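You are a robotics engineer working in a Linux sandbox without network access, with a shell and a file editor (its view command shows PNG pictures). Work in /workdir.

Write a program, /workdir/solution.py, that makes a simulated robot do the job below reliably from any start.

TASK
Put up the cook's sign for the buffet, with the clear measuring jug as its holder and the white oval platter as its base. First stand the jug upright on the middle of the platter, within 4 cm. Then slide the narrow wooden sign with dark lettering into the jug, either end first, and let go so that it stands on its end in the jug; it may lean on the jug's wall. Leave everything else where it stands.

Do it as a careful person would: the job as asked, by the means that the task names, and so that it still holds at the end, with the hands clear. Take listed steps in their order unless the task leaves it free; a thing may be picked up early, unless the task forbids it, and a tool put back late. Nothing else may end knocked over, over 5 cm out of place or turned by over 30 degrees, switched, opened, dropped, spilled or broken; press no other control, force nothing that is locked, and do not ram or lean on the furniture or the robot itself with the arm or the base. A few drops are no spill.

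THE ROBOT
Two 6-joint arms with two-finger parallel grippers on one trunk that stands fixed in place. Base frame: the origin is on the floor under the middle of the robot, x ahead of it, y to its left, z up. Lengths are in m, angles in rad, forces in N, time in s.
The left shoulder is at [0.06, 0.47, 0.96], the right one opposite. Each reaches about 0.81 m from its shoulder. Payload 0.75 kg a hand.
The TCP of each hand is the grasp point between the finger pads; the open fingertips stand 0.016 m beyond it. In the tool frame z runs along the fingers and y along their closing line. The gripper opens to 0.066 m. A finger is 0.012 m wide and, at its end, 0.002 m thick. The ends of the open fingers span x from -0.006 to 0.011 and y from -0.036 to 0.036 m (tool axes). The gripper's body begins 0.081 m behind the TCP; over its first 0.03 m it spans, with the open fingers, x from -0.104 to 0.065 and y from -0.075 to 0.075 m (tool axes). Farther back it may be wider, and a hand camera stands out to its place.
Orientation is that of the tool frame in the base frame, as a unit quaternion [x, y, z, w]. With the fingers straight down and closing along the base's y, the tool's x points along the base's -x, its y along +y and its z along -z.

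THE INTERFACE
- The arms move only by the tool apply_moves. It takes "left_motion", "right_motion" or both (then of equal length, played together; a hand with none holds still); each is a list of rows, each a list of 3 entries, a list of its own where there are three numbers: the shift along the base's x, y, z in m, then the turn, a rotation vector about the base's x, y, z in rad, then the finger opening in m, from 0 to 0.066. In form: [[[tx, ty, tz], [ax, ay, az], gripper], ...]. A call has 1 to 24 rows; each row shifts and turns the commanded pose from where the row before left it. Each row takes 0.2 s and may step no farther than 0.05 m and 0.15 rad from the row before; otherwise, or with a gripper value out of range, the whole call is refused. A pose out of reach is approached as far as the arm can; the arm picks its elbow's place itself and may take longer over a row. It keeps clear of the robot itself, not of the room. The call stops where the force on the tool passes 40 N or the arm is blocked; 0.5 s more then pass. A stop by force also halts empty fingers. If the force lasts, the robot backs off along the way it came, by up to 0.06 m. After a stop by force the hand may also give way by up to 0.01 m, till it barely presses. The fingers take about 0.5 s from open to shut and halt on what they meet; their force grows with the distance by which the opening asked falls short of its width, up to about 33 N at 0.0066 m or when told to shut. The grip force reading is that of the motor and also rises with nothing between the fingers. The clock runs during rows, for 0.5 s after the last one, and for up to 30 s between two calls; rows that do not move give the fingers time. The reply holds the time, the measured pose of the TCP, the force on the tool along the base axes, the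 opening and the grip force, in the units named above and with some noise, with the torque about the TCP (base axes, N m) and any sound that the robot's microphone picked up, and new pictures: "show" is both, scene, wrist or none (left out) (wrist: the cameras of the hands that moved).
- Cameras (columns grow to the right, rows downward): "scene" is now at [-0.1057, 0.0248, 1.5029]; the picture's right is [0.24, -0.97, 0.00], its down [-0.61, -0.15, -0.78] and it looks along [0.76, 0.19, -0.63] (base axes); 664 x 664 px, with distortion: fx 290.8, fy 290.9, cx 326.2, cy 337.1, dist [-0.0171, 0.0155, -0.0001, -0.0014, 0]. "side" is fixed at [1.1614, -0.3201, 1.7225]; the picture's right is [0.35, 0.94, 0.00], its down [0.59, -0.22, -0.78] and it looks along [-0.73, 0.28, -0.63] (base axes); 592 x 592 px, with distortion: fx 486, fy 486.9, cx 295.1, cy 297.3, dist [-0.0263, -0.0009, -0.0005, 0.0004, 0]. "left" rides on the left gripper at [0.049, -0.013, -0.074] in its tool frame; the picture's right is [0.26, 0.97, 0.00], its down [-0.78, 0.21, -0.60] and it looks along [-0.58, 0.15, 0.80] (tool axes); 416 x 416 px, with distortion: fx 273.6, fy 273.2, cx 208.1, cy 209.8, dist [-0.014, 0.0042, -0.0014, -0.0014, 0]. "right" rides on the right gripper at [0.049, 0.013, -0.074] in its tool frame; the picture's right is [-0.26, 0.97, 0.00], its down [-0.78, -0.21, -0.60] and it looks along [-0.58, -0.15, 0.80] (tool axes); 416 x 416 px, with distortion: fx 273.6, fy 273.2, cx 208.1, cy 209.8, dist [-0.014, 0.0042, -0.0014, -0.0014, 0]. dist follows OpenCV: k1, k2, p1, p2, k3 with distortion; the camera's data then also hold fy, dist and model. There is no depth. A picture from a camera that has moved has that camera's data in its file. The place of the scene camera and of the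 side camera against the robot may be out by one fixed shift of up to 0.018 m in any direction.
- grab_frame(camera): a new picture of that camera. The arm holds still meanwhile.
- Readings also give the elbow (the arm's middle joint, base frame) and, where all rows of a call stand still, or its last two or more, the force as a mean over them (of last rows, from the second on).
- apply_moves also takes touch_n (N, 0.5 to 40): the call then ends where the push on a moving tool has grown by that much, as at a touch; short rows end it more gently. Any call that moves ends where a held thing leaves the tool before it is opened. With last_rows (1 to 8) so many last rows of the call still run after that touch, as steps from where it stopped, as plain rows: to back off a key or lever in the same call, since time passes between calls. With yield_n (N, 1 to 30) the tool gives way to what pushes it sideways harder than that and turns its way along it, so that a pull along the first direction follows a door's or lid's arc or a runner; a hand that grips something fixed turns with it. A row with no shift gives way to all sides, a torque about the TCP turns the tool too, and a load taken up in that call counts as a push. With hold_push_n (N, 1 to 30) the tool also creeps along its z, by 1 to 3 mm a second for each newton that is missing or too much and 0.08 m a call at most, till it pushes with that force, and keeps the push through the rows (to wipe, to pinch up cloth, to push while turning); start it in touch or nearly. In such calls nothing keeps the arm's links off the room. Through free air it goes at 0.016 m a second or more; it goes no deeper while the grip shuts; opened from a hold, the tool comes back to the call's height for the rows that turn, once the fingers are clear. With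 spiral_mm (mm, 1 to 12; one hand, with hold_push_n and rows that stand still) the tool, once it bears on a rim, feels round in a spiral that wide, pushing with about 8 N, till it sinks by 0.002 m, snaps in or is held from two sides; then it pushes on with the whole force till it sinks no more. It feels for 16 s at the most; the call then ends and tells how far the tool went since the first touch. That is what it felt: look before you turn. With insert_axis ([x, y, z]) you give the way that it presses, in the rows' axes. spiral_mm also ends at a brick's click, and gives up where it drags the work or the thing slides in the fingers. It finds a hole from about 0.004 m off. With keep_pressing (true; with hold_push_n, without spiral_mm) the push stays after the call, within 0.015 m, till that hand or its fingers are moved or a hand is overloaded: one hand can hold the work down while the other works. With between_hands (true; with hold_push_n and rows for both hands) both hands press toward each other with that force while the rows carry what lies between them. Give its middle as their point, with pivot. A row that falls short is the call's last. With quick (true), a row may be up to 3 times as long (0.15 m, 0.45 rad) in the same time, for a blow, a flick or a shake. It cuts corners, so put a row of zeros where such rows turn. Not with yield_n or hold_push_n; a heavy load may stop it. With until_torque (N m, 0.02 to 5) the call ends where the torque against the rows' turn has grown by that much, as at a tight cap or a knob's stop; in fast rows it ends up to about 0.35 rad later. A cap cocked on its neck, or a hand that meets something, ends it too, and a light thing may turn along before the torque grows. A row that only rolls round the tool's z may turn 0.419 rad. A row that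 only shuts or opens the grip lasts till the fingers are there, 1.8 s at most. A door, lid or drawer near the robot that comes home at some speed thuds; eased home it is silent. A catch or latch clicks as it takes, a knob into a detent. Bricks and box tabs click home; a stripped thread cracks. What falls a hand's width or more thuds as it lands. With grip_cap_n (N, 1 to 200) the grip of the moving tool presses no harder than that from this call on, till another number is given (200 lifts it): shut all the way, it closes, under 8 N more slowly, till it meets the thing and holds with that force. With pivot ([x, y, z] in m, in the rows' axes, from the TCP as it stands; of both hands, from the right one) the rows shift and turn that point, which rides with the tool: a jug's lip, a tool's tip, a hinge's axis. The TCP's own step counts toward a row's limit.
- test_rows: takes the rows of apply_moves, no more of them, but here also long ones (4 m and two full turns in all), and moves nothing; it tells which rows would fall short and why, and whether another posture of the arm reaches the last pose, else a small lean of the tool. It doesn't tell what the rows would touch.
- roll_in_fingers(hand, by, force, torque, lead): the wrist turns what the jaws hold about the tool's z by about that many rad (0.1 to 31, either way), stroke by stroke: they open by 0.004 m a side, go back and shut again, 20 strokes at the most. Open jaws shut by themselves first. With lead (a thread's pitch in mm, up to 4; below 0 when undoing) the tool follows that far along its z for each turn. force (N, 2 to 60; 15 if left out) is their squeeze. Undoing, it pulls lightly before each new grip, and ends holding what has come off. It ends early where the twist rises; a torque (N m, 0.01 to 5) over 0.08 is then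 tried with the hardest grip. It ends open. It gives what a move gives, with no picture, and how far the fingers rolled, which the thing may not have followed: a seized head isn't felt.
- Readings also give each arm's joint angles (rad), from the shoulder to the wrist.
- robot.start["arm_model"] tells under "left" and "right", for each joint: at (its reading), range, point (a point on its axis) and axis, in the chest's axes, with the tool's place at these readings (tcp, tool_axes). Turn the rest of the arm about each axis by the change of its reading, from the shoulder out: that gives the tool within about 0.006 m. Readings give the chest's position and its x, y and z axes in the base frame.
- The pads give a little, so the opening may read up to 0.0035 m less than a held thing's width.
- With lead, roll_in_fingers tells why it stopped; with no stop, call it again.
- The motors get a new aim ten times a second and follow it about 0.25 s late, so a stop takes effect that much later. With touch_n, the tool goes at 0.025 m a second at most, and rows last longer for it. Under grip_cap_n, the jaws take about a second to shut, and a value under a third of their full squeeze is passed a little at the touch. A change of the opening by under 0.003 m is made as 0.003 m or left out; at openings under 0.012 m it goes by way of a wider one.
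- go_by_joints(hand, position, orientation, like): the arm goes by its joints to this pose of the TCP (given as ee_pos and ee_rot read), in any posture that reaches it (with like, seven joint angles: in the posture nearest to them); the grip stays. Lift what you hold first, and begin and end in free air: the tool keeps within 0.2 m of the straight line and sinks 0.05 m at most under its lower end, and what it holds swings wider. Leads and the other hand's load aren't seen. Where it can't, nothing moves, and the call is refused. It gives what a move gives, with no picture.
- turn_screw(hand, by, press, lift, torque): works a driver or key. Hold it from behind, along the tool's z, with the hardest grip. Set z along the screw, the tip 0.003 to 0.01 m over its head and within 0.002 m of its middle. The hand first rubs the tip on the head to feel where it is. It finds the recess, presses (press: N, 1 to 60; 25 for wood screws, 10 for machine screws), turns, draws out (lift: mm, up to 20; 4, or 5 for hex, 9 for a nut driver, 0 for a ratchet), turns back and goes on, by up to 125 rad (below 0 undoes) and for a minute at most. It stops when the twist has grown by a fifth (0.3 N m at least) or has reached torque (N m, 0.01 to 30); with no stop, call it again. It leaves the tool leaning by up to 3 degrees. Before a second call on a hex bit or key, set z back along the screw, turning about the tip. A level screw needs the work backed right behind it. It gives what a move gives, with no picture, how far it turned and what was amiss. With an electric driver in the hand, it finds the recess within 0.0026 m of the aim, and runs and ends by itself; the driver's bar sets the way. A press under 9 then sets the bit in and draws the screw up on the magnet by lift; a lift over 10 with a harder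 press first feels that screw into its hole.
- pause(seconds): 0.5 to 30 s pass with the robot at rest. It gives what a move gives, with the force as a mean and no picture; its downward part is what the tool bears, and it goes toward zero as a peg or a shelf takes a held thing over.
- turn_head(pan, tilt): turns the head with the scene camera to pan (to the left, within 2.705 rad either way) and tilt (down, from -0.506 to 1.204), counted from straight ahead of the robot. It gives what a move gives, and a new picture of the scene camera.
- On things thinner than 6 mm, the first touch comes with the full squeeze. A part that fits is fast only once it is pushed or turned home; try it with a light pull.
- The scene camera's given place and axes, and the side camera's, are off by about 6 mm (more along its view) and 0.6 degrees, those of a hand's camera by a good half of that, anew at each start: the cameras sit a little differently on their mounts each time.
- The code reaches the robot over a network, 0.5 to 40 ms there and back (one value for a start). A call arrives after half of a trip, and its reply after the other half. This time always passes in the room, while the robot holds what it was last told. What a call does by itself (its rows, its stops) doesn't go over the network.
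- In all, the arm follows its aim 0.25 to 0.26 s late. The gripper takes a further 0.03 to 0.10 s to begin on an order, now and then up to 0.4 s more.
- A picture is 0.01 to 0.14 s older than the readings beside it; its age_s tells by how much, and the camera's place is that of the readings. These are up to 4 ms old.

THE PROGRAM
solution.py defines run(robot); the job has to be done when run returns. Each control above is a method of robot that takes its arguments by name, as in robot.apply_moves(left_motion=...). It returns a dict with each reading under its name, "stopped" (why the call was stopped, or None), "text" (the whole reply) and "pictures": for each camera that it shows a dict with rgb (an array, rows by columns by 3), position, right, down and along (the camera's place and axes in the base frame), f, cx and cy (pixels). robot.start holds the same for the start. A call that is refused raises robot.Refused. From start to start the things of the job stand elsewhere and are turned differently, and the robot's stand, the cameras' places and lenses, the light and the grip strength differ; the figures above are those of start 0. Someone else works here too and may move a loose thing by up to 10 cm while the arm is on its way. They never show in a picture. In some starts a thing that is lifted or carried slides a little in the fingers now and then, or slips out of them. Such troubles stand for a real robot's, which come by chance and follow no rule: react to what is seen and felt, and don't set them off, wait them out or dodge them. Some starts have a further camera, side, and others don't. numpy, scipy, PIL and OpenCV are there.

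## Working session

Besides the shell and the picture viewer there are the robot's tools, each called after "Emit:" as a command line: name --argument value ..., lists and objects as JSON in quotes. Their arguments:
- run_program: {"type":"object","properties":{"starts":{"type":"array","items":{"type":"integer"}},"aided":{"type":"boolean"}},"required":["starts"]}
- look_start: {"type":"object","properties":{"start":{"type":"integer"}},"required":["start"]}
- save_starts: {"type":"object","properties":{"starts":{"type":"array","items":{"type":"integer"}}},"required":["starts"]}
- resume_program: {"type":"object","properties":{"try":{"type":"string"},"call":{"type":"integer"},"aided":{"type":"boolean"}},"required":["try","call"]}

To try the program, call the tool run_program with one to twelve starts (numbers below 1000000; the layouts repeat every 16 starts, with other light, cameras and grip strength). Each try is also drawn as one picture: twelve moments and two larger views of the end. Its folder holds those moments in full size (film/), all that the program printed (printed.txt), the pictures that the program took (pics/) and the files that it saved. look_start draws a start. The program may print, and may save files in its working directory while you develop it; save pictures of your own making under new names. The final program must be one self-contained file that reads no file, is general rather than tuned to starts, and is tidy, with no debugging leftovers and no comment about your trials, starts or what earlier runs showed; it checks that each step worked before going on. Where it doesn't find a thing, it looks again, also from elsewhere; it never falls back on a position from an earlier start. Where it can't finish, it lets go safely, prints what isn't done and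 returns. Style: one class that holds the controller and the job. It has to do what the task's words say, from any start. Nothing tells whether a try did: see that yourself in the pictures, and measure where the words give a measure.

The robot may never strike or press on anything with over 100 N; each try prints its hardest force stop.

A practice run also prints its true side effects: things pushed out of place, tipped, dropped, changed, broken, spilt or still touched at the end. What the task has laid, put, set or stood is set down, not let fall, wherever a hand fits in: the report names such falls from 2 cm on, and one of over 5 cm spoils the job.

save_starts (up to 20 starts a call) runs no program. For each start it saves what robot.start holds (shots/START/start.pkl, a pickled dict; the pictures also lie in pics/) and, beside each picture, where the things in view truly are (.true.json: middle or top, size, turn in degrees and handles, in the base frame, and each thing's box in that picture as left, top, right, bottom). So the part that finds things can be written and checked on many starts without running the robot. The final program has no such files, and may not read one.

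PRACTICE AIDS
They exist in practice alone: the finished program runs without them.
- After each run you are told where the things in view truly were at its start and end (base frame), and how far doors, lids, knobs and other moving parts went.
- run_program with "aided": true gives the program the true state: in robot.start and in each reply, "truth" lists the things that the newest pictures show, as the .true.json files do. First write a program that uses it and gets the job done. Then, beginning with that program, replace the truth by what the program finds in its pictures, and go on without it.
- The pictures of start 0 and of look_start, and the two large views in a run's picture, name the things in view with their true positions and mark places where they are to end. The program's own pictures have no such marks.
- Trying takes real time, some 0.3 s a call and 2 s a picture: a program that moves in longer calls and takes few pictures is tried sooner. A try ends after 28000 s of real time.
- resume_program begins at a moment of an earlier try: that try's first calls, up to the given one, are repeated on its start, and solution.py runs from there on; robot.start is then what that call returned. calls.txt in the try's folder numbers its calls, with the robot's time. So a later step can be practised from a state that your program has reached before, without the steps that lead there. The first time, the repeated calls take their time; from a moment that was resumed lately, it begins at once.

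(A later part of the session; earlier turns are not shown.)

```bash
cd /workdir/dev && head -c 29000 p4_job.py
```

```text
    # ---------------------------------------------------------------- looking

    def lookout(self, hand, target, aside, least_tilt):
        """Joint angles with which the hand's camera sees the target from above, clear of the fingers; or None."""
        offset, axes = self.arms[hand].camera

        def pose(tilt):
            R = leaning(self.bearing(hand, target) + self.roll_side(hand) * aside, tilt)
            return target - R @ (axes @ (0, -0.072, 0.24) + offset), R

        cost, tilt = min((self.strain(hand, [pose(tilt)]) + 6 * tilt, tilt) for tilt in np.arange(least_tilt, 1.16, 0.05))
        return self.joints(hand, *pose(tilt)) if cost < np.inf else None

    def search(self, find):
        """What find makes of the scene picture, else of a new one, else of hand pictures from along the counter."""
        found = find([self.scene]) or find([self.scene_view()])
        for hand, y in (("left", 0.3), ("left", 0.05), ("left", 0.55), ("right", -0.1), ("right", -0.4)):
            angles = None if found else self.lookout(hand, np.array([0.5, y, COUNTER + 0.16]), 0.25, 0.6)
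            if angles is not None:
                self.park(self.other(hand))
                self.travel(hand, angles)
                found = find([self.hand_view(hand)])
        return found

    def survey_jug(self, hand, near):
        """Look down on this place until the pictures agree on the jug and its handle. Returns it and them."""
        views, jug = [], None
        for aside, least_tilt in ((0.25, 0.5), (0.6, 0.5), (0.95, 0.5), (0.4, 1.0), (-0.3, 0.5), (-0.7, 0.5)):
            angles = self.lookout(hand, near + 0.125 * UP, aside, least_tilt)
            if angles is None:
                continue
            self.travel(hand, angles)
            view = self.hand_view(hand)
            if view.ties is not None:
                views.append(view)
            if view.ties is None or len(views) < 2:
                continue
            finds = [self.find_jug(v, [o for o in views if o is not v] + [self.map], near) for v in views]
            same = [f for f in finds if f.score > 0.2 and apart(f.at, finds[-1].at) < 0.008]
            if len(same) >= 2:
                turns = np.mean([f.turns for f in same], axis=0)
                jug = Thing(at=np.mean([f.at for f in same], axis=0), yaw=YAWS[turns.argmax()])
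                near = jug.at
                if turns.max() > turns[np.cos(YAWS - jug.yaw) < 0.94].max() + 0.4:
                    break
            elif finds[-1].score > 0.25:
                near, jug = finds[-1].at, None
            elif len(views) >= 4 and jug is None:
                break
        return jug, views

    def locate_jug(self):
        """Survey the places where the jug is expected, and then those where the scene picture hints at it."""
        for near in self.expected + self.guess_jugs(self.scene):
            left, right = (apart(near, self.arms[hand].shoulder) for hand in ("left", "right"))
            hand = "left" if left < max(right, 0.66) else "right"
            self.park(self.other(hand))
            jug, views = self.survey_jug(hand, self.resting(near))
            if jug:
                self.expected = [jug.at]
                return jug, views
        self.expected = []
        raise RuntimeError("no upright jug was found")

    def check_jug_stayed(self):
        """Make sure that the jug's outline has not gone from the scene camera's picture."""
        now = self.scene_view()
        if self.find_jug(self.scene, [now], self.jug.at, 0.004, faint=0.02).score > 0.26:
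            self.expected = [self.find_jug(now, [self.scene], self.jug.at, faint=0.02).at]
            raise RuntimeError("the jug is no longer where it was")

    def look(self):
        """Find the platter, the jug and the sign afresh."""
        self.scene = self.scene_view()
        self.platter = self.search(self.find_platter)
        if self.platter is None:
            raise RuntimeError("the platter was not found")
        self.sign = self.find_sign([self.scene]) or self.sign
        self.jug, views = self.locate_jug()
        self.platter = self.find_platter([self.scene] + views) or self.platter
        self.sign = self.find_standing_sign([self.scene] + views)
        self.sign_stands = self.sign is not None
        self.sign = self.sign or self.search(self.find_sign)

    # ---------------------------------------------------------------- the jug

    @staticmethod
    def pinch(foot, direction, side, tilt):
        """The pose that pinches the jug's wall on that side, with the fingers leaning along the rim."""
        out, ahead = heading(direction + side * np.pi / 2), heading(direction)
        p = foot + (JUG_RIM - 0.004) * out + (0.004 + 0.011 * tilt) * ahead + (JUG_HEIGHT - 0.044 + 0.037 * tilt) * UP
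        return p, leaning(direction, tilt)

    def way_to_rim(self, foot, direction, side, tilt):
        """Poses to start from, to pause at with the fingertips just over the rim, and to pinch in."""
        (p, R), ahead = self.pinch(foot, direction, side, tilt), heading(direction)
        above = p + (0.075 - 0.042 * tilt) * UP - 0.024 * ahead
        return [(above + 0.03 * UP - 0.04 * ahead, R), (above, R), (p, R)]

    def plan_landing(self, hand, goal, side, tilt):
        """(strain, direction) of the best way to hold the jug when it is set down at goal."""
        def strain(direction):
            p, R = self.pinch(goal, direction, side, tilt)
            return self.strain(hand, [(p + 0.02 * UP, R)] + self.way_to_rim(goal, direction, side, tilt)[1:])

        directions = self.bearing(hand, goal) + side * np.array([0.4, 0.55, 0.25, 0.7, 0.85])
        return min(((strain(direction), direction) for direction in directions), key=lambda choice: choice[0])

    def plan_jug_move(self, hand, goal):
        """The steepest easy grip on the rim, clear of handle and spout, that takes the jug to goal; or None."""
        jug, plans = self.jug, []
        for side, tilt in product((1, -1), np.radians([27, 31, 35, 40, 45, 50, 56, 62])):
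            landing, last = self.plan_landing(hand, goal, side, tilt)
            for aside in np.arange(0.2, 1.35, 0.1):
                direction = self.bearing(hand, jug.at) + side * aside
                askew = np.arcsin(abs(np.sin(direction - jug.yaw)))
                if askew > 1.15 or landing == np.inf:
                    continue
                way = self.way_to_rim(jug.at, direction, side, tilt)
                cost = max(landing, self.strain(hand, way + [(way[-1][0] + 0.02 * UP, way[-1][1])]))
                cost += 4 * tilt ** 2 + 6 * max(0, askew - 0.3) ** 2 + 0.05 * (side != self.roll_side(hand))
                if cost < np.inf and min(self.hand_gap(way[-1], gape, ["wall"]) for gape in (OPEN, 0.03, 0.005)) > 0.003:
                    plans.append(Thing(cost=cost, action=self.move_jug, hand=hand, goal=goal, direction=direction,
                                       side=side, tilt=tilt, last_yaw=jug.yaw + last - direction))
        return min(plans, key=lambda plan: plan.cost, default=None)

    def plan_jug_pull(self, hand, goal):
        """A grip on the handle, which reaches farther than one on the rim, to drag the jug toward goal; or None."""
        bar = self.jug.at + HANDLE_LINE[-1, 0] * heading(self.jug.yaw) + 0.1 * UP
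        shifts = np.linspace(0, 0.1, 6)[:, None] * heading(azimuth(goal - self.jug.at))
        plans = []
        for aside, tilt in product(np.linspace(-0.6, 0.6, 9), np.radians([55, 65, 75])):
            R = leaning(self.bearing(hand, bar) + aside + np.pi, -tilt)
            way, pull = [(bar - back * R[:, 2], R) for back in (0.09, 0.05, 0.025, 0)], [(bar + shift, R) for shift in shifts]
            cost = 3.4 + self.strain(hand, way + pull)
            if cost < np.inf:
                room = min([self.hand_gap(pose, AJAR, ["handle"]) for pose in way]
                           + [self.hand_gap(pose, AJAR, ["handle", "wall", "spout"]) - 0.005 for pose in pull])
                if room > 0 and self.relief(self.jug.at + shifts, JUG_FOOT)[1:].max() < 0.001:
                    plans.append(Thing(cost=cost + 30 * max(0, 0.012 - room), action=self.pull_jug, hand=hand, way=way, pull=pull))
        return min(plans, key=lambda plan: plan.cost, default=None)

    def relay_spot(self, hand):
        """A free spot of the counter where this hand can put the jug and the left hand can easily get it."""
        step = 0.01
        points = grid(*AREA, step)
        tone = self.flatten(self.map, self.map.tone, points, step, -9.0)
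        stone = morph((tone.min(axis=2) > -0.45) & (np.ptp(tone, axis=2) < 0.3), cv2.MORPH_CLOSE, 3)
        room = cv2.distanceTransform(np.pad(stone.astype(np.uint8), 1), cv2.DIST_L2, 5)[1:-1, 1:-1] * step
        from_platter = apart(points, self.platter.at) * (1 - 1 / np.maximum(self.platter_radius(points), 1e-3))
        cost = np.maximum(apart(points, self.arms["left"].shoulder), 0.57) + 0.1 * apart(points, self.jug.at)
        cost += 1.5 * np.maximum(0, apart(points, self.arms[hand].shoulder) - 0.6)
        cost += 10 * np.maximum(0, 0.08 - room) + 10 * np.maximum(0, 0.07 - from_platter)
        if self.sign:
            from_sign = apart(points[:, :, None], self.sign_points(self.sign.at, self.sign.R)).min(axis=2)
            cost += 5 * np.maximum(0, 0.085 - from_sign) + 0.5 * np.maximum(0, JUG_HANDLE + 0.015 - from_sign)
        return peaks(-cost, points, 1, 0)[0][1]

    def platter_goal(self):
        """The middle of the platter, or a little short of it where the arm is at full stretch."""
        at = self.platter.at
        short = np.clip(apart(at, self.arms["left"].shoulder) - 0.63, 0, 0.015)
        return at - short * heading(self.bearing("left", at))

    def jug_offset(self):
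        """How far from the platter's middle the jug stands: by its axis, or by its middle with the handle if more."""
        middle = self.jug.at + (JUG_HANDLE - JUG_SPOUT) / 2 * heading(self.jug.yaw)
        return max(apart(self.jug.at, self.platter.at), apart(middle, self.platter.at))

    def choose_jug_move(self):
        """Straight to the platter if a firm grip does it, else first over bare counter to where the left hand gets one."""
        direct, relays = self.plan_jug_move("left", self.platter_goal()), []
        if direct and (direct.cost < 2.0 or self.platter_radius(self.jug.at) < 1):
            return direct
        for hand in self.arms:
            spot, shoulder = self.relay_spot(hand), self.arms["left"].shoulder
            if apart(spot, shoulder) < apart(self.jug.at, shoulder) - 0.025:
                relays.append(self.plan_jug_pull(hand, spot))
                if direct is None or self.relief(self.jug_route(hand, self.jug.at, spot), JUG_FOOT).max() < 0.001:
                    relays.append(self.plan_jug_move(hand, spot))
        plan = min(filter(None, relays), key=lambda relay: relay.cost, default=direct)
        if plan is None:
            raise RuntimeError("neither hand can move the jug")
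        return plan

    def take_jug(self, plan):
        hand, grip = plan.hand, (plan.direction, plan.side, plan.tilt)
        self.park(self.other(hand))
        self.travel(hand, self.joints(hand, *self.way_to_rim(self.jug.at, *grip)[0]))
        self.hand_view(hand)
        _, above, pinch = self.way_to_rim(self.jug.at, *grip)
        self.reach(hand, [above], 0.015, 0.004)
        self.check_jug_stayed()
        self.reach(hand, [pinch], 0.012)
        if not 0.0015 < self.set_fingers(hand, 0.0) < 0.025:
            raise RuntimeError("the fingers did not get the jug's rim")
        self.arms[hand].load = Thing(name="jug", least_opening=0.001, trail=[pinch], at=self.jug.at,
                                     direction=plan.direction, handle=self.jug.yaw - plan.direction)

    def relief(self, spots, radius):
        """How high the platter or the sign stands over the counter within radius of each spot."""
        step = 0.005
        points = grid(*AREA, step)
        heights = np.interp(self.platter_radius(points), (0.6, 0.97, 1.0, 1.01), (PLATTER_WELL, PLATTER_RIM, PLATTER_RIM, 0))
        if self.sign:
            corners = self.sign_points(self.sign.at, self.sign.R) - points[0, 0]
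            top = max(corners[:, 2].max(), 2 * SIGN_HALF[2])        # from afar, edge and face look alike
            cv2.fillConvexPoly(heights, cv2.convexHull(np.int32(corners[:, 1::-1] / step + 0.5)), top)
        disc = cv2.getStructuringElement(cv2.MORPH_ELLIPSE, (2 * round(radius / step) + 1,) * 2)
        cells = (spots - points[0, 0]) / step
        return lookup(cv2.dilate(heights, disc), cells[..., 1], cells[..., 0]).reshape(spots.shape[:-1])

    def jug_route(self, hand, first, last):
        """Spots on the curve from first to last that crosses the fewest bumps, in reach and off the counter's edge."""
        shoulder, share = self.arms[hand].shoulder, np.linspace(0, 1, 40)[:, None]
        bends = grid_around((first + last) / 2, 0.6 * apart(first, last), 0.06 * apart(first, last)).reshape(-1, 1, 3)
        curves = (1 - share) ** 2 * first + 2 * share * (1 - share) * bends + share ** 2 * last
        bumps = self.relief(curves, JUG_FOOT + 0.025)
        too_far = np.maximum(0, apart(curves, shoulder) + bumps - max(apart(first, shoulder), apart(last, shoulder), 0.6))
        too_near = np.maximum(0, min(first[0], last[0]) - curves[..., 0])
        toll = 0.01 + bumps + too_far + too_near
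        steps = apart(np.diff(curves, axis=1, prepend=curves[:, :1]), 0)
        best = (toll * steps).sum(axis=1).argmin()
        gone = steps[best].cumsum()
        marks = np.linspace(0, gone[-1], int(gone[-1] / 0.018) + 2)
        return np.column_stack([np.interp(marks, gone, column) for column in curves[best].T])

    def carry_jug(self, plan, goal):
        """Take the held jug a stretch toward goal: low over all the bare counter ahead, else a little way over the bumps."""
        hand, load = plan.hand, self.arms[plan.hand].load
        strain, last = self.plan_landing(hand, goal, plan.side, plan.tilt)
        if strain == np.inf:
            raise RuntimeError("the jug's place is out of reach")
        spots = self.jug_route(hand, load.at, goal)
        bearings = self.bearing(hand, spots)
        directions = bearings + np.linspace(load.direction - bearings[0], last - bearings[-1], len(spots))
        under_foot = self.relief(spots, JUG_FOOT + 0.02)
        under_handle = self.relief(spots + HANDLE_LINE[-1, 0] * heading(directions + load.handle), 0.03)
        heights = np.maximum(under_foot, under_handle - HANDLE_END)
        bare = np.cumprod(under_foot < 0.001).sum()
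        if bare > 2:
            count, heights = bare, heights + np.interp(plan.tilt, np.radians([35, 50]), (0.016, 0.008))
        else:
            count, heights = (6 if len(spots) > 7 else 7), np.maximum.accumulate(heights[::-1])[::-1] + 0.026
        spots[:, 2] = COUNTER + heights
        poses = [self.pinch(spot, direction, plan.side, plan.tilt) for spot, direction in zip(spots[:count], directions)]
        self.glide(hand, poses[:1], 0.008)
        self.glide(hand, poses[1:], 0.025)
        load.at, load.direction = self.resting(spots[len(poses) - 1]), directions[len(poses) - 1]
        if under_foot[len(poses) - 1] < PLATTER_WELL + 0.005:
            load.trail, self.expected = [self.pinch(load.at, load.direction, plan.side, plan.tilt)], [load.at]

    def watch_platter(self, hand):
        """Follow the platter if it has moved, unless the jug may have pushed it."""
        seen = self.find_platter([self.scene_view(), self.hand_view(hand)])
        if seen and apart(seen.at, self.platter.at) > 0.02:
            self.platter = seen
            if self.platter_radius(self.arms[hand].load.at) > 1:
                raise RuntimeError("the platter has moved")

    def pull_jug(self, plan):
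        hand, (p, R) = plan.hand, plan.pull[-1]
        self.park(self.other(hand))
        self.travel(hand, self.joints(hand, *plan.way[0]))
        self.arms[hand].opening = AJAR
        self.reach(hand, plan.way[1:2], 0.015, 0.004)
        self.check_jug_stayed()
        self.reach(hand, plan.way[2:], 0.012)
        if not 0.004 < self.set_fingers(hand, 0.0) < 0.03:
            raise RuntimeError("the fingers did not get the jug's handle")
        self.jug.at = self.jug.at + p - plan.pull[0][0]
        self.expected = [self.jug.at]
        self.glide(hand, plan.pull[1:], 0.012)
        self.set_fingers(hand, AJAR)
        self.glide(hand, [(p - 0.07 * R[:, 2], R)], 0.015)

    def move_jug(self, plan):
        self.take_jug(plan)
        hand, load, relay = plan.hand, self.arms[plan.hand].load, self.platter_radius(plan.goal) > 1
        for _ in range(10):
            goal = plan.goal if relay else self.platter_goal() - (JUG_HANDLE - JUG_SPOUT) / 4 * heading(plan.last_yaw)
            if apart(load.at, goal) < 0.005:
                break
            self.carry_jug(plan, goal)
            self.watch_platter(hand)
        else:
            raise RuntimeError("the jug does not get to its place")
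        self.jug, self.expected = Thing(at=goal, yaw=load.direction + load.handle), [goal]
        way = self.way_to_rim(goal, load.direction, plan.side, plan.tilt)
        self.glide(hand, [(way[-1][0] + 0.016 * UP, way[-1][1])], 0.008)
        self.put_down(hand)
        self.glide(hand, way[1::-1], 0.015)

    # ---------------------------------------------------------------- the sign

    def sign_grip(self, sign, end, tilt):
        """The pose, and the width between the fingers, for taking the sign by that end from above."""
        along = sign.R[:, 0] * -end
        upright = 1 + np.abs(sign.R[2, 1:]).argmax()
        top = sign.R[:, upright] * np.sign(sign.R[2, upright])
        frame = np.column_stack([-along, np.cross(along, top), top])
        p = sign.at - (SIGN_HALF[0] - 0.016) * along + max(0.004, 0.021 - SIGN_HALF[upright]) * top
        return (p, frame @ leaning(0.0, -tilt)), 2 * SIGN_HALF[3 - upright]

    def way_to_sign(self, sign, end, tilt):
        (p, R), _ = self.sign_grip(sign, end, tilt)
        return [(p - back * R[:, 2] + up * UP, R) for back, up in ((0.1, 0.04), (0.06, 0.015), (0.02, 0.025), (0, 0))]

    def plan_sign_grip(self):
        """The easiest grip on either end of the sign that leaves room around the fingers."""
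        plans = []
        for end, tilt, first in product((1, -1), np.radians([25, 35, 45]), (0, 1, 2)):
            way, width = self.way_to_sign(self.sign, end, tilt)[first:], self.sign_grip(self.sign, end, tilt)[1]
            way.append((way[-1][0] + 0.04 * UP, way[-1][1]))
            cost = self.strain("left", way) + 2 * abs(tilt - np.radians(35)) + 0.7 * first
            for opening in np.arange(OPEN, width + 0.015, -0.007) if cost < np.inf else ():
                room = min(self.hand_gap(pose, opening, ["sign", "counter"]) for pose in way)
                if room > 0:
                    tight = 60 * max(0, 0.012 - min(room, (opening - width) / 2))
                    plans.append(Thing(cost=cost + tight, end=end, tilt=tilt, first=first, opening=opening))
        if not plans:
            raise RuntimeError("the sign lies where the hand can't take it")
        return min(plans, key=lambda plan: plan.cost)

    def watch_sign(self, views):
        """Add a picture of the left hand to these views, and place the sign by what they all show."""
        views.append(self.hand_view("left"))
        seen = self.find_sign(views)
        if seen is None or apart(seen.at, self.sign.at) > 0.03:
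            raise RuntimeError("the sign is no longer where it was")
        if seen.R[:, 0] @ self.sign.R[:, 0] < 0:
            seen.R = seen.R * (-1, -1, 1)
        self.sign = seen

    def take_sign(self):
        hand, views = "left", [self.scene]
        self.park("right")
        angles = self.lookout(hand, self.sign.at + 0.05 * UP, 0.25, 0.5)
        if angles is not None:
            self.travel(hand, angles)
            self.watch_sign(views)
        plan = self.plan_sign_grip()
        self.travel(hand, self.joints(hand, *self.way_to_sign(self.sign, plan.end, plan.tilt)[plan.first]))
        self.arms[hand].opening = plan.opening
        for stage in range(max(1, plan.first), 3):
            self.reach(hand, [self.way_to_sign(self.sign, plan.end, plan.tilt)[stage]], 0.015, 0.004)
            self.watch_sign(views)
        grip, width = self.sign_grip(self.sign, plan.end, plan.tilt)
        self.reach(hand, [grip], 0.01)
        if abs(self.set_fingers(hand, 0.0) - width + 0.001) > 0.005:
            raise RuntimeError("the fingers did not get the sign")
        p, R = self.pose(hand)
        self.arms[hand].load = Thing(name="sign", least_opening=width - 0.008, trail=[grip],
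                                     at=R.T @ (self.sign.at - p) * (1, 0, 1),
                                     R=grip[1].T @ self.sign.R * (-plan.end, -plan.end, 1))
        self.sign = None

    def held_sign(self, pose):
        load = self.arms["left"].load
        return pose[0] + pose[1] @ load.at, pose[1] @ load.R

    def held_gap(self, pose):
        """The least room around the left hand at this pose and the sign in it."""
        return min(self.hand_gap(pose, 2 * SIGN_HALF[2]), self.gap(self.sign_points(*self.held_sign(pose))))

    def levelled(self, pose, height):
        """The pose, raised or lowered until the held sign's lowest corner is that high over the counter."""
        return pose[0] + (COUNTER + height - self.sign_points(*self.held_sign(pose))[:, 2].min()) * UP, pose[1]

    def lift_sign(self):
        """Bring the sign away from the counter's edge just over the top, and then up over the platter's rim."""
        load = self.arms["left"].load
        p, R = load.trail[0][0] + 0.014 * UP, load.trail[0][1]
        at, axes = self.held_sign((p, R))
        inward, shift = heading(azimuth(self.platter.at - at)), 0.0
        while shift < 0.08 and self.platter_radius(at) > 1 and self.strain("left", [(p + shift * inward, R)]) < 1:
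            points = np.vstack(self.hand_points(p, R, 0.03) + (self.sign_points(at, axes),))
            if self.gap(points + (shift + 0.01) * inward, ["counter"]) < 0.008:
                break
            shift += 0.01
        self.glide("left", [(p, R), (p + shift * inward, R), self.levelled((p + shift * inward, R), CARRY_HEIGHT)], 0.012)
        load.trail = load.trail[-1:]
        pinched = load.at @ load.R
        self.check_held_sign()
        if np.linalg.norm(load.at @ load.R - pinched) > 0.012:
            raise RuntimeError("the sign has slid in the fingers")

    def way_into_jug(self, plan):
        """Tool poses that bring the sign's foot beside the jug's rim, over its mouth, half way in and near its floor."""
        load = self.arms["left"].load
        along = load.R[:, 0]
        foot, tilt = load.at + SIGN_HALF[0] * along, np.arctan2(-along[0], along[2])
        stations = ((plan.beside, JUG_HEIGHT + 0.025, plan.lean), (0, JUG_HEIGHT + 0.025, plan.lean),
                    (0, 0.085, plan.lean / 2), (0, JUG_FLOOR + 0.018, 0))
        poses = []
        for offset, height, slant in stations:
            R = leaning(plan.direction, tilt + slant)
            poses.append((self.jug.at + offset + height * UP - R @ foot, R))
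        return poses

    def plan_insertion(self):
        """The easiest way into the jug for the held sign, with the lowest swing that leads there."""
        plans, start, bearing = [], self.pose("left"), self.bearing("left", self.jug.at)
        for aside, lean, corner in product((-0.55, -0.35, 0.25, 0.4, 0.55, 0.7), (0.0, 0.12, 0.24, 0.36, 0.48), (0, -0.5, 0.5)):
            plan = Thing(direction=bearing + aside, lean=lean, beside=-0.12 * heading(bearing + corner))
            way = self.way_into_jug(plan)
            cost = self.strain("left", way) + lean + 0.2 * abs(corner)
            for height in (CARRY_HEIGHT, 0.1, JUG_HEIGHT + 0.035) if cost < np.inf else ():
                ends = [self.joints("left", *self.levelled(pose, height)) for pose in (start, way[0])]
                plans.append((cost + 0.3 * np.abs(ends[1] - ends[0]).max() + 8 * height, plan, height, ends))
        wanted = min(0.015, self.held_gap(start) - 0.003)
        for _, plan, height, ends in sorted(plans, key=lambda choice: choice[0]):
            swing = [self.levelled(pose, height) for pose in [start] + self.sweep("left", *ends)]
            rise = [self.levelled(swing[-1], level) for level in np.linspace(height, JUG_HEIGHT, 5)]
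            if all(self.held_gap(pose) > wanted for pose in swing + rise) and self.strain("left", swing[-1:] + rise) < np.inf:
                return plan, swing
        raise RuntimeError("there is no way into the jug")

    def check_held_sign(self):
        """Measure how the sign sits in the fingers now."""
        load, (p, R) = self.arms["left"].load, self.pose("left")
        closing = np.abs(load.R[1]) > 0.7
        leeway = np.append(np.where(closing, 0.002, 0.02), np.where(closing, 0.3, 0.01))
        seen = self.fit_sign([self.scene_view(), self.hand_view("left")], *self.held_sign((p, R)), leeway)
        if seen.score > 0.5:
            load.at, load.R = R.T @ (seen.at - p), R.T @ seen.R
        return seen

    def move_sign(self):
        if self.sign is None:
            raise RuntimeError("the sign was not found")
        hand = "left"
        self.take_sign()
        self.lift_sign()
        plan, swing = self.plan_insertion()
        self.glide(hand, swing)
        self.glide(hand, self.way_into_jug(plan)[:1])
        self.check_held_sign()
        self.reach(hand, self.way_into_jug(plan)[:2], 0.02, 0.005)
        self.check_held_sign()
        self.check_jug_stayed()
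        self.reach(hand, self.way_into_jug(plan)[1:], 0.012, 0.005)
        at, axes = self.held_sign(self.pose(hand))
        self.put_down(hand)
        self.sign = Thing(at=at, R=axes)
        p, R = self.pose(hand)
        self.glide(hand, [(p - 0.07 * R[:, 2], R)], 0.012)

    # ---------------------------------------------------------------- the job

    def __init__(self, robot):
        self.robot, self.now = robot, robot.start
        self.arms = {hand: self.model_arm(hand) for hand in ("left", "right")}
        self.platter = self.jug = self.sign = None
        self.sign_stands = self.finished = False
        self.to_do = ["nothing has been moved"]
        self.tolerance = 0.027      # for the jug's place; it widens if trying again does not help
        self.expected, self.anchors = [], []
        self.map = self.scene = self.new_view(robot.start["pictures"]["scene"])
        for hand in self.arms:
            self.hand_view(hand, robot.start["pictures"][hand])

    @staticmethod
    def other(hand):
        return "right" if hand == "left" else "left"

    def put_down(self, hand):
        """Lower what the hand holds until it bears on something, and let go of it."""
        if self.arms[hand].load:
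            self.set_down(hand)
            self.arms[hand].load = None
            self.set_fingers(hand, AJAR if self.now[hand + "_opening"] < 0.03 else OPEN)

    def take_back(self, hand):
        """Carry what the hand holds back along the way it came."""
        load, p = self.arms[hand].load, self.pose(hand)[0]
        if load:
            nearest = np.argmin([np.linalg.norm(pose[0] - p) for pose in load.trail])
            self.glide(hand, load.trail[nearest:0:-1] + [(load.trail[0][0] + 0.01 * UP, load.trail[0][1])], 0.03)

    def back_off(self, hand):
        """Draw the open hand up and away from whatever it is near."""
        if not self.parked(hand):
            self.arms[hand].load = None
            self.set_fingers(hand, max(AJAR, self.arms[hand].opening))
            p, R = self.pose(hand)
            camera_below = R[2, 0] < 0
            self.glide(hand, [(p - 0.07 * R[:, 2] if camera_below else p + 0.07 * UP - 0.03 * heading(azimuth(R[:, 2])), R)])

    def clear_hand(self, hand):
        self.park(hand)
        if self.arms[hand].opening < OPEN:
            self.set_fingers(hand, OPEN)

    def attempt(self, action, *arguments):
        """Do it. Returns the trouble that it met, if any."""
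        try:
            action(*arguments)
        except (RuntimeError, self.robot.Refused) as trouble:
            print("Trouble:", trouble)
            for hand, arm in self.arms.items():
                arm.aim = self.angles(hand)
            return str(trouble)
        return None

    def step(self):
        """Look, note what is still to do, and do the first of it."""
        self.look()
        self.to_do = [task for task, done in (("the jug is not on the middle of the platter", self.jug_offset() < 0.04),
                                              ("the sign does not stand in the jug", self.sign_stands)) if not done]
        if self.sign_stands:
            self.finished = True
        elif self.jug_offset() < self.tolerance:
            self.tolerance = 0.036
       
```

```bash
cd /workdir/dev && tail -c +29001 p4_job.py; cat devtail.py build.py
```

```text
     self.move_sign()
        else:
            if self.jug_offset() < 0.04:
                self.tolerance = min(self.tolerance + 0.005, 0.036)
            plan = self.choose_jug_move()
            plan.action(plan)

    def run(self):
        troubles = []
        while not self.finished and len(troubles) < 14:
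            trouble = self.attempt(self.step)
            remedies = [self.take_back, self.put_down, self.back_off] if trouble else []
            for remedy, hand in product(remedies + [self.clear_hand], self.arms):
                self.attempt(remedy, hand)
            troubles.append(trouble)
            if trouble and troubles[-3:] == [trouble] * 3:
                break
        print("Not done: " + "; ".join(self.to_do) if self.to_do else "Done.")


def run(robot):
    SignJob(robot).run()


# ======== development wrapper
import pickle, time, traceback
np.set_printoptions(precision=3, suppress=True, linewidth=200)
import builtins
LINES = []
TEST, WHEN = '@TEST@', (0, 1)
def print(*a, file=None):
    t = ' '.join(map(str, a)); LINES.append(t)
    if not t.startswith(('  .', 'VIEW', 'JUG', 'TRUE', 'PLA', 'SIGN', 'HELD', '     in', 'NOTE', 'SURVEY')): builtins.print(t[:160])
class Spy:
    def __init__(s, robot):
        s.r = robot; s.start = robot.start; s.Refused = robot.Refused; s.log = [('start', {}, robot.start)]; s.truth = {}; s.note(robot.start); s.n = 0
    def note(s, r):
        for o in r.get('truth') or []: s.truth[o['name']] = o
    def __getattr__(s, name):
        def call(**kw):
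            r = getattr(s.r, name)(**kw); s.log.append((name, kw, r)); s.n += 1
            if r.get('pictures'): s.note(r)
            h = kw.get('hand') or ('left' if 'left_motion' in kw else 'right' if 'right_motion' in kw else None)
            if h and 'time' in r:
                extra = {k: v for k, v in kw.items() if k not in ('hand', 'left_motion', 'right_motion', 'position', 'orientation', 'like')}
                print(f"  . {s.n} {name[:5]} {h} t={r['time']} p={r[h+'_ee_pos']} F={r[h+'_contact_force']} o={r[h+'_opening']} q={np.round(r[h+'_joint angles'],2).tolist()} {extra or ''} {r['stopped'] or ''}".replace(', ', ','))
                for k in r:
                    if k not in s.start and k not in ('pictures',) and 'mean force' not in k and 'joints allow' not in k: print('  . key', k, r[k])
            return r
        return call
def mm(v): return (np.asarray(v) * 1000).round(1)
class Dev(SignJob):
    pulls = 0; injected = False; held_rows = 0
    def plan_jug_pull(s, hand, goal):
        p = super().plan_jug_pull(hand, goal)
        print('PLAN pull', hand, p and f"cost={p.cost:.2f}")
        if p and TEST == 'pull' and not s.pulls: p.cost -= 4
        return p
    def pull_jug(s, plan):
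        s.pulls += 1; super().pull_jug(plan); s.true_now('pulled')
    def command(s, hand, rows, **o):
        arm = s.arms[hand]
        if arm.load and arm.load.name == TEST and hand == 'left' and not s.injected and not o:
            when = np.random.default_rng(int(s.robot.start['pictures']['scene']['rgb'].sum())).integers(*WHEN) - s.held_rows
            s.held_rows += len(rows)
            if when < len(rows):
                s.injected = True
                if when > 0: super().command(hand, rows[:when])
                s.true_now('INJECT'); print('INJECT at row', s.held_rows - len(rows) + when, s.pose(hand)[0])
                w = s.now[hand + '_opening'] + 0.008; z = [[0, 0, 0], [0, 0, 0]]
                s.robot.apply_moves(**{hand + '_motion': [z + [w]] * 3 + [z + [0.0]] * 3})
                rows = rows[when:]
                super().command(hand, [STILL])
        super().command(hand, rows, **o)
    def tj(s):
        j = s.robot.truth.get('measuring jug')
        if not j: return None
        y = np.radians(j['yaw']); return np.array(j['centre']) - 0.015 * heading(y), y, j['tilt']
    def vi(s, v): return getattr(v, 'n', 0)
    def new_view(s, pic):
        v = super().new_view(pic); v.n = s.robot.n; return v
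    def hand_view(s, hand, picture=None):
        pr = s.camera_at(hand, s.angles(hand)); v = super().hand_view(hand, picture); a = s.arms[hand]
        p, R = s.pose(hand); r = s.read_pose(hand)
        print(f"VIEW {v.n} {hand} ok={v.ties is not None} shift={mm(p - r[0])} skew={np.degrees(turn_vector(R @ r[1].T)).round(1)} surprise={mm(v.p - pr[0])} {np.degrees(np.linalg.norm(turn_vector(v.R @ pr[1].T))):.1f}")
        s.robot.log.append(('view', {'hand': hand, 'n': v.n}, dict(p=v.p, R=v.R, ok=v.ties is not None, q=s.now[hand + '_joint angles'], read=r, map=(s.map.p, s.map.R))))
        return v
    def find_jug(s, view, others, near, *a, **k):
        f = super().find_jug(view, others, near, *a, **k); t = s.tj()
        err = f" err={mm(f.at - t[0])[:2]} yawerr={(3 * f.turns.argmax() - np.degrees(t[1]) + 180) % 360 - 180:.0f} tilt={t[2]}" if t else ''
        print(f"JUG view {view.n} at={f.at} score={f.score:.2f} handle={f.turns.max():.2f}@{3 * f.turns.argmax()}{err}")
        s.robot.log.append(('find_jug', {}, dict(view=view.n, others=[o.n for o in others], near=near, at=f.at, truth=t, platter=s.platter)))
        return f
    def find_platter(s, views):
        f = super().find_platter(views); t = s.robot.truth.get('serving platter')
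        print('PLATTER', [v.n for v in views], f and f"at={f.at} yaw={np.degrees(f.yaw):.0f} score={f.score:.2f}", f and t and f"err={mm(f.at - t['centre'])[:2]}")
        return f
    def report_sign(s, tag, views, f):
        t = s.robot.truth.get('wooden sign')
        print(tag, [v.n for v in views], f and f"at={f.at} d={f.R[:, 0]} up={f.R[2]} ov={np.round(f.overlaps, 2)}", f and t and f"err={mm(f.at - t['centre'])} yaw={t['yaw']} tilt={t['tilt']}")
    def find_sign(s, views, *a, **k):
        f = super().find_sign(views, *a, **k); s.report_sign('SIGN', views, f); return f
    def check_held_sign(s):
        l = s.arms['left'].load; b = l.at.copy(), l.R[:, 0].copy(); nom = s.held_sign(s.pose('left'))
        f = super().check_held_sign(); s.report_sign('HELD', [], f); t = s.robot.truth.get('wooden sign')
        print('     in hand', mm(b[0]), '->', mm(l.at), 'angle', np.degrees([np.arctan2(-b[1][0], b[1][2]), np.arctan2(-l.R[0, 0], l.R[2, 0])]).round(1), t and f"nominal err={mm(nom[0] - t['centre'])}")
        return f
    def plan_jug_move(s, hand, goal):
        p = super().plan_jug_move(hand, goal)
        print('PLAN jug', hand, goal, p and f"cost={p.cost:.2f} tilt={np.degrees(p.tilt):.0f} aside={p.direction - s.bearing(hand, s.jug.at):.2f} side={p.side} askew={np.degrees(np.arcsin(abs(np.sin(p.direction - s.jug.yaw)))):.0f}"); return p
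    def plan_sign_grip(s, *a, **k):
        p = super().plan_sign_grip(*a, **k); print(f"PLAN grip cost={p.cost:.2f} end={p.end} tilt={np.degrees(p.tilt):.0f} open={p.opening:.3f}"); return p
    def plan_insertion(s, *a, **k):
        p, w = super().plan_insertion(*a, **k); print(f"PLAN insert h={s.sign_points(*s.held_sign(w[-1]))[:, 2].min() - COUNTER:.3f} aside={p.direction - s.bearing('left', s.jug.at):.2f} lean={p.lean}"); return p, w
    def survey_jug(s, hand, near):
        jug, views = super().survey_jug(hand, near); t = s.tj()
        print('SURVEY', hand, near[:2], [v.n for v in views], jug and f"{jug.at[:2]} yaw={np.degrees(jug.yaw):.0f}", jug and t and f"err={mm(jug.at - t[0])[:2]} {(np.degrees(jug.yaw - t[1]) + 180) % 360 - 180:.0f}")
        return jug, views
    def check_jug_stayed(s):
        print('NOTE stayed?'); super().check_jug_stayed()
    def find_standing_sign(s, views):
        f = super().find_standing_sign(views); s.report_sign('SIGN standing', views, f); return f
    def look(s):
        super().look(); print(f"NOTE look offset={s.jug_offset():.3f} stands={s.sign_stands} t={s.now['time']}")
    def glide(s, hand, poses, *a, **k):
        super().glide(hand, poses, *a, **k); p, R = s.pose(hand); print(f"  . miss {mm(p - poses[-1][0])} {np.degrees(np.linalg.norm(turn_vector(R @ poses[-1][1].T))):.1f}")
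    def carry_jug(s, *a):
        super().carry_jug(*a); s.true_now('carried')
    def choose_jug_move(s):
        p = super().choose_jug_move(); print('CHOSE', p.hand, *([p.goal, f"{np.degrees(p.tilt):.0f}"] if hasattr(p, 'tilt') else ['pull', p.cost, p.way[0][1][:, 2]])); return p
    def true_now(s, tag):
        if s.robot.start.get('truth'):
            print('TRUE', tag, s.robot.n, s.now['left_opening'], s.now['right_opening'], *[f"{o['name'][-4:]} {o['centre']} yaw={o['yaw']} tilt={o['tilt']} z={o['foot_top_z'][0]}" for o in s.now.get('truth', []) if o['name'] in ('measuring jug', 'wooden sign')])
    def set_fingers(s, hand, opening):
        s.true_now('before fingers'); w = super().set_fingers(hand, opening); s.true_now(f'fingers {opening:.3f}->{w}'); return w
    def set_down(s, hand, *a, **k):
        s.true_now('before set_down'); return super().set_down(hand, *a, **k)
def run(robot):
    spy = Spy(robot); t = time.process_time()
    try: Dev(spy).run()
    except Exception: traceback.print_exc(file=__import__('sys').stdout); raise
    finally:
        print('cpu', time.process_time() - t); pickle.dump(spy.log, open('log.pkl', 'wb')); open('full.txt', 'w').write('\n'.join(LINES) + '\n')
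import sys
rd=lambda n: open('/workdir/dev/'+n).read()
src=rd('p0_head.py')+'\nclass SignJob:\n'+rd('p1_cam.py')+rd('p2_find.py')+rd('p3_arm.py')+rd('p4_job.py')
open('/workdir/dev/core.py','w').write(src)
open('/workdir/solution.py','w').write(src+('' if 'final' in sys.argv else rd('devtail.py').replace('@TEST@', (sys.argv[1:] + [''])[0]).replace('(0, 1)\n', (sys.argv[2:] + ['(0, 1)'])[0] + '\n', 1)))
```

```bash
cd /workdir/dev && python3 build.py && python3 -c "import ast;ast.parse(open('/workdir/solution.py').read())" && grep -n "TEST, WHEN" /workdir/solution.py; cat show.sh; cat t35.py
```

```text
1259:TEST, WHEN = '', (0, 1)
#!/bin/bash
# show.sh RUN PATTERN BEFORE AFTER
grep -v '^VIEW\|^JUG\|  . key\|^PLATTER' runs/$1/full.txt | sed -E 's/ q=\[[^]]*\]//; s/ +/ /g; s/jug (\[[^]]*\]) yaw=(\S+) tilt=(\S+) z=\S+/J\1\2\/\3/; s/sign (\[[^]]*\]) yaw=(\S+) tilt=(\S+) z=(\S+)/S\1\2\/\3 z\4/' | cut -c1-175 | grep -m${5:-1} -B$3 -A$4 -- "$2"
import pickle,sys,glob,re,numpy as np
for run in sorted(sum((glob.glob(f'runs/{a}*') for a in sys.argv[1:]),[])):
    L=open(run+'/full.txt').read().split('\n'); out=[]; miss=None
    for l in L:
        m=re.search(r'miss \[(.*)\]',l)
        if m: miss=float(m[1].split()[2])
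        if l.startswith('CHOSE'): out.append('|'+l[6]+l.split()[-1][:2])
        m=re.search(r'TRUE (fingers 0.000\S+|carried) .*jug \[.*?\] yaw=\S+ tilt=(\S+) z=(\S+)',l)
        if m and not(m[1]!='carried' and float(m[1].split('>')[1])>0.012): out.append((f"g{miss:+.0f}" if m[1]!='carried' else f"{(float(m[3])-.91)*1000:.0f}/{m[2]}({miss:+.0f})"))
    print(run[5:],*out)
```

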